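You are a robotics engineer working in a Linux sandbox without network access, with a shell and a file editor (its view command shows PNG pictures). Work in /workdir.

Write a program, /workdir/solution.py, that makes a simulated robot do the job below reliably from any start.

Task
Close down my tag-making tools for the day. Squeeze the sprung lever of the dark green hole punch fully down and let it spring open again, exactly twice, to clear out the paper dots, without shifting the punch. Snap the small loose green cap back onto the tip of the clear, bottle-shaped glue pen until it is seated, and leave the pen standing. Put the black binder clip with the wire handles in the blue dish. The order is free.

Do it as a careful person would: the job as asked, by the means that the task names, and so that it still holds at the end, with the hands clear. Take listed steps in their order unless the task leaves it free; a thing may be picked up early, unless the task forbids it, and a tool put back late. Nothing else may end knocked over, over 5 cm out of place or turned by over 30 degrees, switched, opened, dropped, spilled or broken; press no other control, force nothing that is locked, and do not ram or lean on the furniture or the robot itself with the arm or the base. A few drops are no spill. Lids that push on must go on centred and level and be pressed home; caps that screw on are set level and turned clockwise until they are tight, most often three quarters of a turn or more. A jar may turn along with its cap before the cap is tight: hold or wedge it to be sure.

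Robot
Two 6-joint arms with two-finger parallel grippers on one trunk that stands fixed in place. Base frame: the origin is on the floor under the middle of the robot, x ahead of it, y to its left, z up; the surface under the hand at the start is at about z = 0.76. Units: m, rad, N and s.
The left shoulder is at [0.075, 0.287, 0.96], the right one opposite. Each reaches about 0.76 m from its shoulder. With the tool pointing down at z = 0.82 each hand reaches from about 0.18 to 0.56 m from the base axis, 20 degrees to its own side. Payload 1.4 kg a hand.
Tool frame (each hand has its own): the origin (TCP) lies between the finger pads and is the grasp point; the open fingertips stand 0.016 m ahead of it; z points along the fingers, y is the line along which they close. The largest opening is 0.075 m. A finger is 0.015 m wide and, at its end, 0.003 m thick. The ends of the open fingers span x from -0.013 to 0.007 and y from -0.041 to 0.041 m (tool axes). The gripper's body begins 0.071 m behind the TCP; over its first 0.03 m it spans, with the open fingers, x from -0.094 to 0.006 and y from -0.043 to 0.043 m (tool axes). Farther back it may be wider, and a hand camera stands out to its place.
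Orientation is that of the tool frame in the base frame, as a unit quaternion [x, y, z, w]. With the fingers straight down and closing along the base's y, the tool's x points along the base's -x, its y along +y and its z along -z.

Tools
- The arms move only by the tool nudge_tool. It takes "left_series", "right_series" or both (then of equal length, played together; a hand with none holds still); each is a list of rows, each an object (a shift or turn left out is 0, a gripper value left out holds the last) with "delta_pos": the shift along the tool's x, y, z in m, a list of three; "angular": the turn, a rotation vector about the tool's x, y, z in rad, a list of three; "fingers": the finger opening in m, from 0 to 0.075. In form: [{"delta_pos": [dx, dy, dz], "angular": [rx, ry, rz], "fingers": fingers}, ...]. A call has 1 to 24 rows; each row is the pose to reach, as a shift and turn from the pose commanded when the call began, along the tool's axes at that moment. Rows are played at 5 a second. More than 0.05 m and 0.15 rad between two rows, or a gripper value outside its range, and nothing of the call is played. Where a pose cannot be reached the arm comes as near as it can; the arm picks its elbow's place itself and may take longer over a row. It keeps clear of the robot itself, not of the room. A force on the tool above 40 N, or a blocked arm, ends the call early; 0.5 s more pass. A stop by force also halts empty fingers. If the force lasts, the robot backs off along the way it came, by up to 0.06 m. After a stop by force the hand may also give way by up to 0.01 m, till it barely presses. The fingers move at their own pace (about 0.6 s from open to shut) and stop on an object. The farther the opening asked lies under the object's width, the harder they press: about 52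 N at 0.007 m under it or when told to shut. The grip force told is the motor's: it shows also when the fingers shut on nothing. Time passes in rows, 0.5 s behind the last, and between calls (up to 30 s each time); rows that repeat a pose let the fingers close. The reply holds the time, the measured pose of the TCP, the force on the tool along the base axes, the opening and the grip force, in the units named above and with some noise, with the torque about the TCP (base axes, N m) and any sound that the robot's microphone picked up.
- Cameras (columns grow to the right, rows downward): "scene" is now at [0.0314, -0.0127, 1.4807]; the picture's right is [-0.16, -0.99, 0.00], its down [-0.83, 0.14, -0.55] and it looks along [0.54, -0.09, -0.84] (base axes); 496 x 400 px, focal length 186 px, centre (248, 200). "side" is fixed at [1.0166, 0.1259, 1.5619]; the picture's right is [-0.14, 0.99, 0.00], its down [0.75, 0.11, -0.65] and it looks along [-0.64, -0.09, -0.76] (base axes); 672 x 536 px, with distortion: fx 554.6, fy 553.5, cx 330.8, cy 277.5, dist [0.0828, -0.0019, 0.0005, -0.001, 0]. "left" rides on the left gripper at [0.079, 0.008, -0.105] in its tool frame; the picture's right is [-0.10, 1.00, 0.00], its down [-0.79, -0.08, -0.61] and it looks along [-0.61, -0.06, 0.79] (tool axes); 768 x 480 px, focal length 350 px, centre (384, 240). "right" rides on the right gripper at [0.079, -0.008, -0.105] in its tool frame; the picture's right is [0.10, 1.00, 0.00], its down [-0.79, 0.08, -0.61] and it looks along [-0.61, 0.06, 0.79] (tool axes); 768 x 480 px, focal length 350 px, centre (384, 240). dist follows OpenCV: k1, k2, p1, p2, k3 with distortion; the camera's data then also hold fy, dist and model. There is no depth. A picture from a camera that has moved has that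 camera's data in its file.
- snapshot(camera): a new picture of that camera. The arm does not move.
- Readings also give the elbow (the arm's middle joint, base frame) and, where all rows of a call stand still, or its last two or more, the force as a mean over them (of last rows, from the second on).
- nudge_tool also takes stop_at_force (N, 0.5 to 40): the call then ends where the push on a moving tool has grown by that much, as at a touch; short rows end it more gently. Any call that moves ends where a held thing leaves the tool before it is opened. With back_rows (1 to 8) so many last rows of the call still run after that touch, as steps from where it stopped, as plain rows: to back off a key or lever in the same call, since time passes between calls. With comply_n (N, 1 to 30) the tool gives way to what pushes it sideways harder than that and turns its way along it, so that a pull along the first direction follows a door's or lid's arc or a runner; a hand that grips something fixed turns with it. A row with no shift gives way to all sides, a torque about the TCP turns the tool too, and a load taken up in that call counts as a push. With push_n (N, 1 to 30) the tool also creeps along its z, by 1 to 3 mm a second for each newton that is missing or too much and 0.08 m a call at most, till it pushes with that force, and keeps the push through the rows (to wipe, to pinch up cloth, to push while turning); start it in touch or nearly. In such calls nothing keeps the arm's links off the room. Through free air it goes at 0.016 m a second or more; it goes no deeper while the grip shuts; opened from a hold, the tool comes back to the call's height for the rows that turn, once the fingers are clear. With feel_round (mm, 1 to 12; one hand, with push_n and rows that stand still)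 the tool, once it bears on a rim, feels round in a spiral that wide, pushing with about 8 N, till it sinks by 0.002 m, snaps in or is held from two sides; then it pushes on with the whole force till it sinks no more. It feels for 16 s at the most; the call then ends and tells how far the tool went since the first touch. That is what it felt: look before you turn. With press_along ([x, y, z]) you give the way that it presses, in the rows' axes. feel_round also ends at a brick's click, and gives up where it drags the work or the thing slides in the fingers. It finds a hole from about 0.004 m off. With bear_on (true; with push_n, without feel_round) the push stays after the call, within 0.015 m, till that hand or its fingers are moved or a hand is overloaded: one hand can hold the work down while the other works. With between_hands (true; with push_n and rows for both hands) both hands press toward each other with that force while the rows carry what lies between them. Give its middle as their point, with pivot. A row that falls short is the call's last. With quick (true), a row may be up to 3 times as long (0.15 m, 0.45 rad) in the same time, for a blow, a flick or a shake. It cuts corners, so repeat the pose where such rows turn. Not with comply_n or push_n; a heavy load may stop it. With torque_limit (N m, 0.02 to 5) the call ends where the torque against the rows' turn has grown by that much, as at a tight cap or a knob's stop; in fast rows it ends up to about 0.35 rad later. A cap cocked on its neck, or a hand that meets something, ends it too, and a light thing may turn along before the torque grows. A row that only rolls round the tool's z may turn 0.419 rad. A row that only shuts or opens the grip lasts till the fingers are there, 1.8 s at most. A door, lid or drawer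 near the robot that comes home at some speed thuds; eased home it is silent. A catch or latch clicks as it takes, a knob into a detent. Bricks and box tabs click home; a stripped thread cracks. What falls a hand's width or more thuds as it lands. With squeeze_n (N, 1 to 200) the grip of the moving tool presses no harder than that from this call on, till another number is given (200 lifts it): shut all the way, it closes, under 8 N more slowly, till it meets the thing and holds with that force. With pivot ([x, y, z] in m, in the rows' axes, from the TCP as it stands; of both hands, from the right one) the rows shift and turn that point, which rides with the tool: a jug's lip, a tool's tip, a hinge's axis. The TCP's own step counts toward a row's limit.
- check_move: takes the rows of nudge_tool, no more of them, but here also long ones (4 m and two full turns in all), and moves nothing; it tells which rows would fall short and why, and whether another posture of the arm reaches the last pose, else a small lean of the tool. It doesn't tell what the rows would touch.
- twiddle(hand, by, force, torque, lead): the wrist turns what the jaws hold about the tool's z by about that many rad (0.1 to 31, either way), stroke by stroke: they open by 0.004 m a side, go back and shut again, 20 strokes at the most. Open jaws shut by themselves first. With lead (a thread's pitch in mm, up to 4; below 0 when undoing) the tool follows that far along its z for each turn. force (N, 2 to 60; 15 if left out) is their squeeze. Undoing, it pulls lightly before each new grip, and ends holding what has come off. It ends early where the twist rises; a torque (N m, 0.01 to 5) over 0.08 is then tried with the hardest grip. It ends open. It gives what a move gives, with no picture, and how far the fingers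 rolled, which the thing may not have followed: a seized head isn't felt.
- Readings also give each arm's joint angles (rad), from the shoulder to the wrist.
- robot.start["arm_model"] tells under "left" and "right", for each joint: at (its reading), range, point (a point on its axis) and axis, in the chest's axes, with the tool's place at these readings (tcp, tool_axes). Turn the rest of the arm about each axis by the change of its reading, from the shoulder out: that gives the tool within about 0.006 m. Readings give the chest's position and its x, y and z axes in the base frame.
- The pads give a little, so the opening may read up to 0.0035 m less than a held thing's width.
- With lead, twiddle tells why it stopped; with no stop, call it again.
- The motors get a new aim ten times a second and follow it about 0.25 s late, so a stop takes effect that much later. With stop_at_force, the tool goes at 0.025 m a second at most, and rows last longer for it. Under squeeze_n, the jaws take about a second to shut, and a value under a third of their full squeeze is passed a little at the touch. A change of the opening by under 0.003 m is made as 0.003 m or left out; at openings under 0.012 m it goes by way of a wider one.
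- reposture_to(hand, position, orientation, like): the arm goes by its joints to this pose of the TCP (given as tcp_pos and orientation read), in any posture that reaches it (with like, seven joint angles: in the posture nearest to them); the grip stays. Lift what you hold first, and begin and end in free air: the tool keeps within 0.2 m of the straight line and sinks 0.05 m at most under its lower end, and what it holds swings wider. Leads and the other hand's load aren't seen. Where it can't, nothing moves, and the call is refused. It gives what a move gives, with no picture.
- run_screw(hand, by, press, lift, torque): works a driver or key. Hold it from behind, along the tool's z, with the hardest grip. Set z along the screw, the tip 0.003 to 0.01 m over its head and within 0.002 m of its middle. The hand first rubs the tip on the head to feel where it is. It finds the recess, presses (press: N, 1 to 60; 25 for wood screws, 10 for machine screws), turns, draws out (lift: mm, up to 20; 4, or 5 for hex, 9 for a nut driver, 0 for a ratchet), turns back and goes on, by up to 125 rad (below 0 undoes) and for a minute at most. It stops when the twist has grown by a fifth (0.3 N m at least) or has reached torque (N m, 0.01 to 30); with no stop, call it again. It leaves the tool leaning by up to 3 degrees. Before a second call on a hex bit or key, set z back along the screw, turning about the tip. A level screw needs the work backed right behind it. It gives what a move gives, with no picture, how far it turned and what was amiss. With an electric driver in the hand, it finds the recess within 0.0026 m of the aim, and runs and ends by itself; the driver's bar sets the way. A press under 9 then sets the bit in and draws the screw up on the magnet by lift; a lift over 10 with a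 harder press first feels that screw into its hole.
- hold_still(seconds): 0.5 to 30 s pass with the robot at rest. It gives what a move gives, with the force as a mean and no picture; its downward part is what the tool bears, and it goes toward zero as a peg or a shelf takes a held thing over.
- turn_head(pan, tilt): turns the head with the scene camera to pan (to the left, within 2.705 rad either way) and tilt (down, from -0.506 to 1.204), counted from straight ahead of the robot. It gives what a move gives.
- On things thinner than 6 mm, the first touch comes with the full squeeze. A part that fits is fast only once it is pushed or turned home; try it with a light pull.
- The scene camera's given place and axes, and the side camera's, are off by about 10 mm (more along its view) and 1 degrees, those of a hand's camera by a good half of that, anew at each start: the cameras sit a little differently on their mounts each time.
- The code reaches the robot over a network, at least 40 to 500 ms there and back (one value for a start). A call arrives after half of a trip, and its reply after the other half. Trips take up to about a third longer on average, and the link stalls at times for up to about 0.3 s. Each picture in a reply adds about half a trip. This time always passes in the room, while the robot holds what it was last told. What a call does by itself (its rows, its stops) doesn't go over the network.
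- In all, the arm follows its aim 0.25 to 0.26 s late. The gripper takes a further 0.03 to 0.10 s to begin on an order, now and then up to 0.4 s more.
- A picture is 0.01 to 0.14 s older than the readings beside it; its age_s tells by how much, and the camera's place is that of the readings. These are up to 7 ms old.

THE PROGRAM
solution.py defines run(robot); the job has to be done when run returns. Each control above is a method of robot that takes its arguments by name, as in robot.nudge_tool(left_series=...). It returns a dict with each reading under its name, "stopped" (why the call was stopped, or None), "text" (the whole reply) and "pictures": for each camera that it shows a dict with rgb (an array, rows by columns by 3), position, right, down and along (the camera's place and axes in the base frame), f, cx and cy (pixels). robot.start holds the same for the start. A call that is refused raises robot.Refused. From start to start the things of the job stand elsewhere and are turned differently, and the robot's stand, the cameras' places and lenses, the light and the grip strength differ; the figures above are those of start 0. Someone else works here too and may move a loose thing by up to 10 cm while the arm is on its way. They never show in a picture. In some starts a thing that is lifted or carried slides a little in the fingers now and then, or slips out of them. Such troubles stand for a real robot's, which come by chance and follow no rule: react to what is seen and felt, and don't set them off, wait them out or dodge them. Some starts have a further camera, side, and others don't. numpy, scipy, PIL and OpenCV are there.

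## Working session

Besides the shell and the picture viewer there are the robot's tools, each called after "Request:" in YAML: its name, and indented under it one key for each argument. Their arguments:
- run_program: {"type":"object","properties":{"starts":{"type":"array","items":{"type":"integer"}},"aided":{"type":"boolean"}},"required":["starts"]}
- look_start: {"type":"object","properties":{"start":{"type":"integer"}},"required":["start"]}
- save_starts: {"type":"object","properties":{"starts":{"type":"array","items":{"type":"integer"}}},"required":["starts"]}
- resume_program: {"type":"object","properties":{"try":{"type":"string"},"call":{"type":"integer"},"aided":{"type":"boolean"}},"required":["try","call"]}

Start 0 reads:
t: 0.0
left_tcp_pos: [0.2609, 0.08, 0.9842]
left_orientation: [0.002, 1.0, 0.005, -0.001]
left_force: [0.5, 0.3, 0.1]
left_torque: [0.03, -0.04, -0.03]
left_width: 0.075
left_grasp_force: 0.0
left_joint angles: [0.735, 0.225, 0.0, 1.557, 1.367, 1.578, 0.731]
left_elbow: [0.1183, 0.247, 1.217]
right_tcp_pos: [0.3043, -0.1351, 0.985]
right_orientation: [-0.001, 1.0, 0.004, 0.0]
right_force: [0.7, 0.1, 0.3]
right_torque: [0.02, -0.03, -0.02]
right_width: 0.075
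right_grasp_force: 0.0
right_joint angles: [0.517, 0.225, 0.0, 1.555, 1.358, 1.564, 0.515]
right_elbow: [0.129, -0.2609, 1.2171]
chest position: [-0.0, 0.0001, 0.9601]
chest axes: [[1.0, 0.0002, 0.0], [-0.0002, 1.0, 0.0], [0.0, 0.0, 1.0]]
head pan, tilt: [-0.162, 0.991]
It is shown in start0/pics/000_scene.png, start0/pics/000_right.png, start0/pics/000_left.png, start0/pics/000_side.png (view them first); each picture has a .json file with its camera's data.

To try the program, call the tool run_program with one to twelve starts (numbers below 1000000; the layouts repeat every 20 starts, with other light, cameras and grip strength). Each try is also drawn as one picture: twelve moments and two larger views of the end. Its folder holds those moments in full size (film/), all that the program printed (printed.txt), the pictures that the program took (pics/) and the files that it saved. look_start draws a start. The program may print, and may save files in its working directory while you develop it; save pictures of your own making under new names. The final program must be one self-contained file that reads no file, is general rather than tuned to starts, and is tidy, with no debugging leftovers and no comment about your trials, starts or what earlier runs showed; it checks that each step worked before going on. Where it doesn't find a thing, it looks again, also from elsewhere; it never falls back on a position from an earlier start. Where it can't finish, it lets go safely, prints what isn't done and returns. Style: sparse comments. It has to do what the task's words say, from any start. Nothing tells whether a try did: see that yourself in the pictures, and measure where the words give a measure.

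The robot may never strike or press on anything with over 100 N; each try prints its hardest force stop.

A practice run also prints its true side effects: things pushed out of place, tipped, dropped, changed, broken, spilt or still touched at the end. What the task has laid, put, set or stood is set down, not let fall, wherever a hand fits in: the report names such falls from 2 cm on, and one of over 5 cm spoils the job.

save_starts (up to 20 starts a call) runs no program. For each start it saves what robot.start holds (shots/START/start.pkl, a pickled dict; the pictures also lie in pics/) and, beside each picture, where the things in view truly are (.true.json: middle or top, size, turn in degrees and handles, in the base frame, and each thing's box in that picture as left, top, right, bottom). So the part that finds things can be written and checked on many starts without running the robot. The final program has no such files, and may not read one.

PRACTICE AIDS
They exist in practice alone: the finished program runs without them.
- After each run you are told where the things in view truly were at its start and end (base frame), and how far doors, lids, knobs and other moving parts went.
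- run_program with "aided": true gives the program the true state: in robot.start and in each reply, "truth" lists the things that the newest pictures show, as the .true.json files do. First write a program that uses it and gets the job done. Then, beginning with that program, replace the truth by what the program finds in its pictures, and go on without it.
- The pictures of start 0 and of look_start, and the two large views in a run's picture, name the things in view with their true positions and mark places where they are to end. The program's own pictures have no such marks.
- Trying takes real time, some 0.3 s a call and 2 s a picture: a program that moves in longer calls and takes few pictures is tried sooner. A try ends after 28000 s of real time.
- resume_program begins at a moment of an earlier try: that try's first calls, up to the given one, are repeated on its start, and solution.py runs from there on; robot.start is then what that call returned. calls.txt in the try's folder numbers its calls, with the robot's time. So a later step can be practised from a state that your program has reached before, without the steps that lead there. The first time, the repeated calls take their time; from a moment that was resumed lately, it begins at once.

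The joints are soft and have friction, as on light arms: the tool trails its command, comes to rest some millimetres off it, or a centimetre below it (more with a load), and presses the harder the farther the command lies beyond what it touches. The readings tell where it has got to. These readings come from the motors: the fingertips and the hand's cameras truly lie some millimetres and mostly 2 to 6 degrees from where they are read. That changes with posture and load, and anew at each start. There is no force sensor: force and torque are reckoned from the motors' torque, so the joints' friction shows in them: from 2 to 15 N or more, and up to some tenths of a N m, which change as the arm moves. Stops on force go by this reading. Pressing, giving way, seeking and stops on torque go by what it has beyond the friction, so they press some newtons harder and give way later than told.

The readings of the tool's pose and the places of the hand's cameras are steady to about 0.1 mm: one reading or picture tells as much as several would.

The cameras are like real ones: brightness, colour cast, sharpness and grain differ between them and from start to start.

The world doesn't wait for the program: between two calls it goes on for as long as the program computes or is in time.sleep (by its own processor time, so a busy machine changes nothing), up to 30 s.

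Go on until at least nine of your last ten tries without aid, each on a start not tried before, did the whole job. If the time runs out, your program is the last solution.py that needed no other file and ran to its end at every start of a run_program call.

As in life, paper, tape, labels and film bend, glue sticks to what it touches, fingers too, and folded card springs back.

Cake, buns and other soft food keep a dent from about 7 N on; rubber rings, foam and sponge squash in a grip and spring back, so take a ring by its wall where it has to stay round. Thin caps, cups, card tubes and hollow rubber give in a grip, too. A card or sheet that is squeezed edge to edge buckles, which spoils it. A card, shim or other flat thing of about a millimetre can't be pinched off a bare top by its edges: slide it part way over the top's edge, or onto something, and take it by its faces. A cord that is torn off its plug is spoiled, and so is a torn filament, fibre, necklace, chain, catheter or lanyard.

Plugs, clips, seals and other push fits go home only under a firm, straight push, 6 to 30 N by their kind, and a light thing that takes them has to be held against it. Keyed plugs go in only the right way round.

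```bash
cd /workdir; ls -laR . | head -50; cat start0/pics/*.json; nproc; free -g; python3 -V; pip list 2>/dev/null
```

```text
.:
total 16
drwxr-xr-x  4 agent agent 4096 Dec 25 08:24 .
drwxr-xr-x 22 root  root  4096 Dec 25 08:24 ..
drwxr-xr-x  2 agent agent 4096 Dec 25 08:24 pics
drwxr-xr-x  3 agent agent 4096 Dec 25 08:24 start0

./pics:
total 8
drwxr-xr-x 2 agent agent 4096 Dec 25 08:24 .
drwxr-xr-x 4 agent agent 4096 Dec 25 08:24 ..

./start0:
total 12
drwxr-xr-x 3 agent agent 4096 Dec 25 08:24 .
drwxr-xr-x 4 agent agent 4096 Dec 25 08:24 ..
drwxr-xr-x 2 agent agent 4096 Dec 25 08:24 pics

./start0/pics:
total 1904
drwxr-xr-x 2 agent agent   4096 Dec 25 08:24 .
drwxr-xr-x 3 agent agent   4096 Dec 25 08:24 ..
-rw-r--r-- 1 agent agent    199 Jan  1  1970 000_left.json
-rw-r--r-- 1 agent agent 550613 Jan  1  1970 000_left.png
-rw-r--r-- 1 agent agent    199 Jan  1  1970 000_right.json
-rw-r--r-- 1 agent agent 493585 Jan  1  1970 000_right.png
-rw-r--r-- 1 agent agent    200 Jan  1  1970 000_scene.json
-rw-r--r-- 1 agent agent 321679 Jan  1  1970 000_scene.png
-rw-r--r-- 1 agent agent    274 Jan  1  1970 000_side.json
-rw-r--r-- 1 agent agent 551686 Jan  1  1970 000_side.png
{"position": [0.1815, 0.0868, 1.0888], "right": [0.1021, 0.9948, 0.0104], "down": [0.7875, -0.0873, 0.6101], "along": [0.6078, -0.0541, -0.7922], "f": 349.5, "cx": 384.0, "cy": 240.0, "age_s": 0.026}{"position": [0.2249, -0.1441, 1.0898], "right": [-0.0978, 0.9952, 0.0091], "down": [0.7869, 0.0717, 0.6129], "along": [0.6092, 0.0672, -0.7901], "f": 349.5, "cx": 384.0, "cy": 240.0, "age_s": 0.033}{"position": [0.0314, -0.0127, 1.4807], "right": [-0.1615, -0.9869, 0.0], "down": [-0.8261, 0.1351, -0.5471], "along": [0.5399, -0.0883, -0.8371], "f": 185.8, "cx": 248.0, "cy": 200.0, "age_s": 0.047}{"position":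 [1.0166, 0.1259, 1.5619], "right": [-0.1431, 0.9897, 0.0], "down": [0.753, 0.1089, -0.649], "along": [-0.6423, -0.0929, -0.7608], "f": 554.6, "cx": 330.8, "cy": 277.5, "fy": 553.5, "dist": [0.0828, -0.0019, 0.0005, -0.001, 0], "model": "radial", "age_s": 0.051}2
               total        used        free      shared  buff/cache   available
Mem:               3           0           3           0           0           3
Swap:              0           0           0
Python 3.13.15
```

View /workdir/start0/pics/000_scene.png

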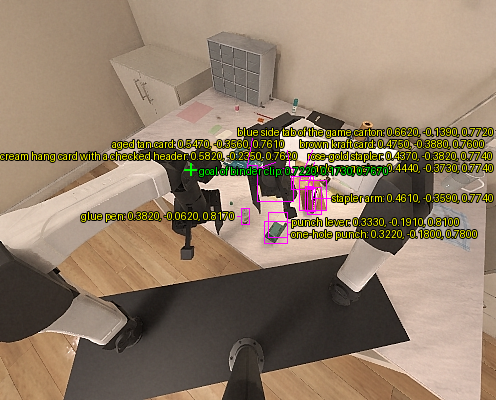

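View /workdir/start0/pics/000_right.png

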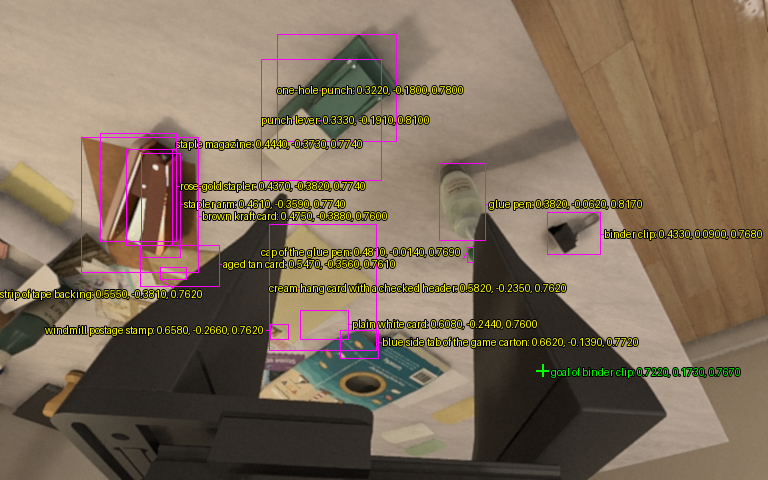

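View /workdir/start0/pics/000_left.png

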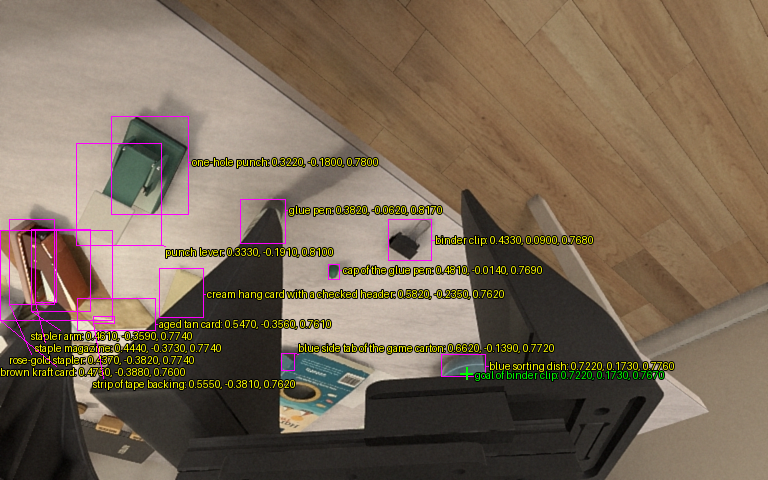

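View /workdir/start0/pics/000_side.png

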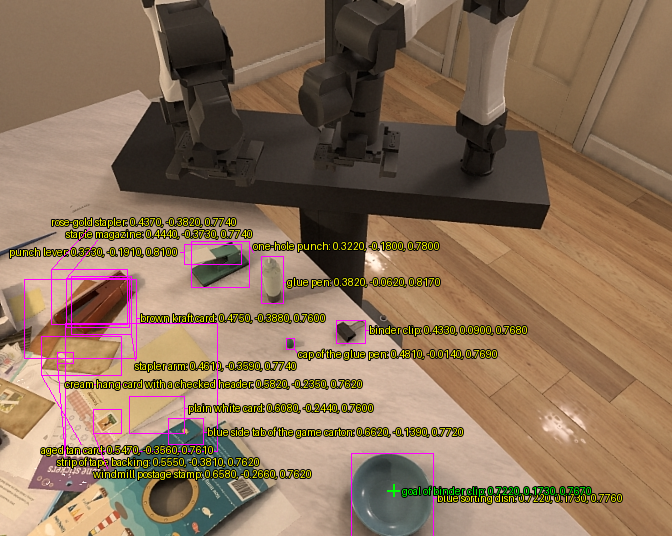

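Request:
save_starts:
  starts: [0,1,2,3,4,5,6,7,8,9,10,11,12,13,14,15,16,17,18,19]

```text
shots/0: start.pkl, pics/000_scene.true.json, pics/000_right.true.json, pics/000_left.true.json, pics/000_side.true.json
shots/1: start.pkl, pics/000_scene.true.json, pics/000_right.true.json, pics/000_left.true.json, pics/000_side.true.json
shots/2: start.pkl, pics/000_scene.true.json, pics/000_right.true.json, pics/000_left.true.json, pics/000_side.true.json
shots/3: start.pkl, pics/000_scene.true.json, pics/000_right.true.json, pics/000_left.true.json, pics/000_side.true.json
shots/4: start.pkl, pics/000_scene.true.json, pics/000_right.true.json, pics/000_left.true.json, pics/000_side.true.json
shots/5: start.pkl, pics/000_scene.true.json, pics/000_right.true.json, pics/000_left.true.json, pics/000_side.true.json
shots/6: start.pkl, pics/000_scene.true.json, pics/000_right.true.json, pics/000_left.true.json, pics/000_side.true.json
shots/7: start.pkl, pics/000_scene.true.json, pics/000_right.true.json, pics/000_left.true.json, pics/000_side.true.json
shots/8: start.pkl, pics/000_scene.true.json, pics/000_right.true.json, pics/000_left.true.json, pics/000_side.true.json
shots/9: start.pkl, pics/000_scene.true.json, pics/000_right.true.json, pics/000_left.true.json, pics/000_side.true.json
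shots/10: start.pkl, pics/000_scene.true.json, pics/000_right.true.json, pics/000_left.true.json, pics/000_side.true.json
shots/11: start.pkl, pics/000_scene.true.json, pics/000_right.true.json, pics/000_left.true.json, pics/000_side.true.json
shots/12: start.pkl, pics/000_scene.true.json, pics/000_right.true.json, pics/000_left.true.json, pics/000_side.true.json
shots/13: start.pkl, pics/000_scene.true.json, pics/000_right.true.json, pics/000_left.true.json, pics/000_side.true.json
shots/14: start.pkl, pics/000_scene.true.json, pics/000_right.true.json, pics/000_left.true.json, pics/000_side.true.json
shots/15: start.pkl, pics/000_scene.true.json, pics/000_right.true.json, pics/000_left.true.json, pics/000_side.true.json
shots/16: start.pkl, pics/000_scene.true.json, pics/000_right.true.json, pics/000_left.true.json, pics/000_side.true.json
shots/17: start.pkl, pics/000_scene.true.json, pics/000_right.true.json, pics/000_left.true.json, pics/000_side.true.json
shots/18: start.pkl, pics/000_scene.true.json, pics/000_right.true.json, pics/000_left.true.json, pics/000_side.true.json
shots/19: start.pkl, pics/000_scene.true.json, pics/000_right.true.json, pics/000_left.true.json, pics/000_side.true.json
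```

```bash
cd /workdir; python3 -c "
import numpy, scipy, PIL, cv2
print(numpy.__version__, scipy.__version__, PIL.__version__, cv2.__version__)
import pkgutil
print([m.name for m in pkgutil.iter_modules() if not m.name.startswith('_')])
"; which gcc g++ cc clang
```

```text
2.3.5 1.16.1 12.3.0 4.12.0
['cv2', 'robot_link', 'abc', 'antigravity', 'argparse', 'ast', 'asyncio', 'base64', 'bdb', 'bisect', 'bz2', 'cProfile', 'calendar', 'cmd', 'code', 'codecs', 'codeop', 'collections', 'colorsys', 'compileall', 'concurrent', 'configparser', 'contextlib', 'contextvars', 'copy', 'copyreg', 'csv', 'ctypes', 'curses', 'dataclasses', 'datetime', 'dbm', 'decimal', 'difflib', 'dis', 'doctest', 'email', 'encodings', 'ensurepip', 'enum', 'filecmp', 'fileinput', 'fnmatch', 'fractions', 'ftplib', 'functools', 'genericpath', 'getopt', 'getpass', 'gettext', 'glob', 'graphlib', 'gzip', 'hashlib', 'heapq', 'hmac', 'html', 'http', 'idlelib', 'imaplib', 'importlib', 'inspect', 'io', 'ipaddress', 'json', 'keyword', 'linecache', 'locale', 'logging', 'lzma', 'mailbox', 'mimetypes', 'modulefinder', 'multiprocessing', 'netrc', 'ntpath', 'nturl2path', 'numbers', 'opcode', 'operator', 'optparse', 'os', 'pathlib', 'pdb', 'pickle', 'pickletools', 'pkgutil', 'platform', 'plistlib', 'poplib', 'posixpath', 'pprint', 'profile', 'pstats', 'pty', 'py_compile', 'pyclbr', 'pydoc', 'pydoc_data', 'queue', 'quopri', 'random', 're', 'reprlib', 'rlcompleter', 'runpy', 'sched', 'secrets', 'selectors', 'shelve', 'shlex', 'shutil', 'signal', 'site', 'smtplib', 'socket', 'socketserver', 'sqlite3', 'sre_compile', 'sre_constants', 'sre_parse', 'ssl', 'stat', 'statistics', 'string', 'stringprep', 'struct', 'subprocess', 'symtable', 'sysconfig', 'tabnanny', 'tarfile', 'tempfile', 'test', 'textwrap', 'this', 'threading',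 'timeit', 'tkinter', 'token', 'tokenize', 'tomllib', 'trace', 'traceback', 'tracemalloc', 'tty', 'turtle', 'turtledemo', 'types', 'typing', 'unittest', 'urllib', 'uuid', 'venv', 'warnings', 'wave', 'weakref', 'webbrowser', 'wsgiref', 'xml', 'xmlrpc', 'zipapp', 'zipfile', 'zipimport', 'zoneinfo', 'array', 'binascii', 'cmath', 'fcntl', 'grp', 'math', 'mmap', 'pyexpat', 'readline', 'resource', 'select', 'syslog', 'termios', 'unicodedata', 'xxlimited', 'xxlimited_35', 'xxsubtype', 'zlib', 'OpenGL', 'PIL', 'absl', 'etils', 'fsspec', 'glfw', 'importlib_resources', 'mujoco', 'numpy', 'scipy', 'typing_extensions', 'zipp']which: no gcc in (/usr/local/sbin:/usr/local/bin:/usr/sbin:/usr/bin:/sbin:/bin)
which: no g++ in (/usr/local/sbin:/usr/local/bin:/usr/sbin:/usr/bin:/sbin:/bin)
which: no cc in (/usr/local/sbin:/usr/local/bin:/usr/sbin:/usr/bin:/sbin:/bin)
which: no clang in (/usr/local/sbin:/usr/local/bin:/usr/sbin:/usr/bin:/sbin:/bin)
```

```bash
cd /workdir; cat shots/0/pics/000_side.true.json; echo; python3 -c "
import pickle
d=pickle.load(open('shots/0/start.pkl','rb'))
for k,v in d.items():
    if k=='pictures':
        for c,p in v.items(): print(c,{a:(b if a!='rgb' else b.shape) for a,b in p.items()})
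    else: print(k,':',v)
"
```

```text
{"time_s": 0.0, "things": [{"name": "punch lever", "centre": [0.333, -0.191, 0.81], "moves": "turns", "axis": [0.71, 0.71, 0.0], "pivot": [0.296, -0.155, 0.794], "now": -0.0, "shut_open": [0.0, 22.0], "box": [184, 244, 241, 264]}, {"name": "glue pen", "centre": [0.382, -0.062, 0.817], "size": [0.036, 0.029, 0.114], "yaw": -58.0, "tilt": 0, "foot_top_z": [0.76, 0.873], "box": [261, 256, 283, 303]}, {"name": "binder clip", "centre": [0.433, 0.09, 0.768], "size": [0.032, 0.053, 0.017], "yaw": 45.0, "tilt": 0, "foot_top_z": [0.76, 0.777], "box": [336, 320, 365, 343]}, {"name": "blue sorting dish", "centre": [0.722, 0.173, 0.776], "size": [0.112, 0.109, 0.033], "yaw": -109.0, "tilt": 0, "foot_top_z": [0.76, 0.793], "box": [351, 453, 433, 538]}, {"name": "one-hole punch", "centre": [0.322, -0.18, 0.78], "size": [0.05, 0.1, 0.04], "yaw": -135.0, "tilt": 0, "foot_top_z": [0.76, 0.8], "box": [191, 241, 249, 287]}, {"name": "cap of the glue pen", "centre": [0.481, -0.014, 0.769], "size": [0.014, 0.014, 0.019], "yaw": -135.0, "tilt": 0, "foot_top_z": [0.76, 0.779], "box": [286, 338, 294, 349]}, {"name": "stapler arm", "centre": [0.461, -0.359, 0.774], "moves": "turns", "axis": [0.0, 0.0, -1.0], "pivot": [0.393, -0.343, 0.774], "now": -0.0, "shut_open": [0.0, 7.0], "box": [71, 276, 131, 334]}, {"name": "staple magazine", "centre": [0.444, -0.373, 0.774], "moves": "turns", "axis": [0.0, 0.0, -1.0], "pivot": [0.393, -0.343, 0.774], "now": -0.0, "shut_open": [0.0, 4.0], "box": [66, 278, 129, 327]}, {"name": "rose-gold stapler", "centre": [0.437, -0.382, 0.774], "size": [0.14, 0.028, 0.029], "yaw": -32.0, "tilt": 90, "foot_top_z": [0.76, 0.788], "box": [51, 269, 127, 324]}, {"name": "cream hang card with a checked header", "centre": [0.582, -0.235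, 0.762], "size": [0.125, 0.209, 0.0], "yaw": -130.0, "tilt": 0, "foot_top_z": [0.761, 0.762], "box": [65, 323, 217, 451]}, {"name": "brown kraft card", "centre": [0.475, -0.388, 0.76], "size": [0.105, 0.172, 0.0], "yaw": -101.0, "tilt": 0, "foot_top_z": [0.76, 0.76], "box": [24, 279, 136, 358]}, {"name": "plain white card", "centre": [0.608, -0.244, 0.76], "size": [0.124, 0.122, 0.0], "yaw": -142.0, "tilt": 0, "foot_top_z": [0.76, 0.761], "box": [129, 396, 184, 433]}, {"name": "aged tan card", "centre": [0.547, -0.356, 0.761], "size": [0.067, 0.108, 0.0], "yaw": -180.0, "tilt": 1, "foot_top_z": [0.76, 0.763], "box": [41, 336, 121, 375]}, {"name": "strip of tape backing", "centre": [0.555, -0.381, 0.762], "corners": [[0.552, -0.396, 0.762], [0.564, -0.368, 0.763], [0.557, -0.366, 0.763], [0.546, -0.392, 0.762]], "top_z": 0.763, "own_corners": [[0.557, -0.366, 0.763], [0.546, -0.392, 0.762], [0.552, -0.396, 0.762], [0.564, -0.368, 0.763]], "lies_open": 1.0, "box": [57, 352, 73, 363]}, {"name": "blue side tab of the game carton", "centre": [0.662, -0.139, 0.772], "moves": "turns", "axis": [0.53, 0.77, 0.34], "pivot": [0.673, -0.151, 0.771], "now": -0.0, "shut_open": [-5.0, 150.0], "box": [168, 418, 203, 444]}, {"name": "windmill postage stamp", "centre": [0.658, -0.266, 0.762], "size": [0.03, 0.03, 0.0], "yaw": -131.0, "tilt": 0, "foot_top_z": [0.762, 0.762], "box": [93, 409, 121, 433]}]}
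stopped : None
text : t: 0.0
left_tcp_pos: [0.2609, 0.08, 0.9842]
left_orientation: [0.002, 1.0, 0.005, -0.001]
left_force: [0.5, 0.3, 0.1]
left_torque: [0.03, -0.04, -0.03]
left_width: 0.075
left_grasp_force: 0.0
left_joint angles: [0.735, 0.225, 0.0, 1.557, 1.367, 1.578, 0.731]
left_elbow: [0.1183, 0.247, 1.217]
right_tcp_pos: [0.3043, -0.1351, 0.985]
right_orientation: [-0.001, 1.0, 0.004, 0.0]
right_force: [0.7, 0.1, 0.3]
right_torque: [0.02, -0.03, -0.02]
right_width: 0.075
right_grasp_force: 0.0
right_joint angles: [0.517, 0.225, 0.0, 1.555, 1.358, 1.564, 0.515]
right_elbow: [0.129, -0.2609, 1.2171]
chest position: [-0.0, 0.0001, 0.9601]
chest axes: [[1.0, 0.0002, 0.0], [-0.0002, 1.0, 0.0], [0.0, 0.0, 1.0]]
head pan, tilt: [-0.162, 0.991]
t : 0.0
left_tcp_pos : [0.2609, 0.08, 0.9842]
left_orientation : [0.002, 1.0, 0.005, -0.001]
left_force : [0.5, 0.3, 0.1]
left_torque : [0.03, -0.04, -0.03]
left_width : 0.075
left_grasp_force : 0.0
left_joint angles : [0.735, 0.225, 0.0, 1.557, 1.367, 1.578, 0.731]
left_elbow : [0.1183, 0.247, 1.217]
right_tcp_pos : [0.3043, -0.1351, 0.985]
right_orientation : [-0.001, 1.0, 0.004, 0.0]
right_force : [0.7, 0.1, 0.3]
right_torque : [0.02, -0.03, -0.02]
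right_width : 0.075
right_grasp_force : 0.0
right_joint angles : [0.517, 0.225, 0.0, 1.555, 1.358, 1.564, 0.515]
right_elbow : [0.129, -0.2609, 1.2171]
chest position : [-0.0, 0.0001, 0.9601]
chest axes : [[1.0, 0.0002, 0.0], [-0.0002, 1.0, 0.0], [0.0, 0.0, 1.0]]
head pan, tilt : [-0.162, 0.991]
scene {'position': array([ 0.0314, -0.0127,  1.4807]), 'right': array([-0.1615, -0.9869,  0.    ]), 'down': array([-0.8261,  0.1351, -0.5471]), 'along': array([ 0.5399, -0.0883, -0.8371]), 'f': 185.8, 'cx': 248.0, 'cy': 200.0, 'age_s': 0.047, 'rgb': (400, 496, 3)}
right {'position': array([ 0.2249, -0.1441,  1.0898]), 'right': array([-0.0978,  0.9952,  0.0091]), 'down': array([0.7869, 0.0717, 0.6129]), 'along': array([ 0.6092,  0.0672, -0.7901]), 'f': 349.5, 'cx': 384.0, 'cy': 240.0, 'age_s': 0.033, 'rgb': (480, 768, 3)}
left {'position': array([0.1815, 0.0868, 1.0888]), 'right': array([0.1021, 0.9948, 0.0104]), 'down': array([ 0.7875, -0.0873,  0.6101]), 'along': array([ 0.6078, -0.0541, -0.7922]), 'f': 349.5, 'cx': 384.0, 'cy': 240.0, 'age_s': 0.026, 'rgb': (480, 768, 3)}
side {'position': array([1.0166, 0.1259, 1.5619]), 'right': array([-0.1431,  0.9897,  0.    ]), 'down': array([ 0.753 ,  0.1089, -0.649 ]), 'along': array([-0.6423, -0.0929, -0.7608]), 'f': 554.6, 'cx': 330.8, 'cy': 277.5, 'fy': 553.5, 'dist': array([ 0.0828, -0.0019,  0.0005, -0.001 ,  0.    ]), 'model': 'radial', 'age_s': 0.051, 'rgb': (536, 672, 3)}
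arm_model : {'left': {'at': [0.73566, 0.22532, 0.0, 1.55718, 1.36747, 1.57708, 0.73199], 'range': [[-2.58309, 3.01942], [-1.53589, 2.05949], [0.0, 0.0], [0.03491, 3.05433], [-1.53589, 1.53589], [0.03491, 3.10669], [-2.05949, 2.05949]], 'point': [[0.06, 0.3, -0.0409], [0.0748, 0.2866, 0.0], [0.0748, 0.2866, 0.0], [0.1185, 0.247, 0.2573], [0.3055, 0.0778, 0.2645], [0.3343, 0.0517, 0.1902], [0.305, 0.0786, 0.1552]], 'axis': [[0.0, 0.0, -1.0], [0.671, 0.7414, 0.0], [0.0, 0.0, 0.0], [0.671, 0.7414, 0.0], [0.671, 0.7414, 0.0], [0.7414, -0.671, -0.0084], [0.0021, -0.0102, 0.9999]], 'slides': [False, False, False, False, False, False, False], 'tcp': [0.2607, 0.0801, 0.0243], 'tool_axes': [[-1.0, 0.0035, 0.0021], [0.0036, 0.9999, 0.0102], [-0.0021, 0.0102, -0.9999]]}, 'right': {'at': [0.51627, 0.22532, 0.0, 1.55439, 1.35787, 1.56312, 0.51452], 'range': [[-2.58309, 3.01942], [-1.53589, 2.05949], [0.0, 0.0], [0.03491, 3.05433], [-1.53589, 1.53589], [0.03491, 3.10669], [-2.05949, 2.05949]], 'point': [[0.06, -0.3, -0.0409], [0.0774, -0.2901, 0.0], [0.0774, -0.2901, 0.0], [0.1287, -0.261, 0.2573], [0.3479, -0.1366, 0.2652], [0.3826, -0.1169, 0.1914], [0.3482, -0.1361, 0.1559]], 'axis': [[0.0, 0.0, 1.0], [-0.4936, 0.8697, 0.0], [0.0, 0.0, 0.0], [-0.4936, 0.8697, 0.0], [-0.4936, 0.8697, 0.0], [-0.8697, -0.4936, -0.004], [-0.0003, 0.0086, -1.0]], 'slides': [False, False, False, False, False, False, False], 'tcp': [0.3042, -0.1351, 0.0249], 'tool_axes': [[-1.0, -0.0017, 0.0003], [-0.0017, 1.0, 0.0086], [-0.0003, 0.0086, -1.0]]}}
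```

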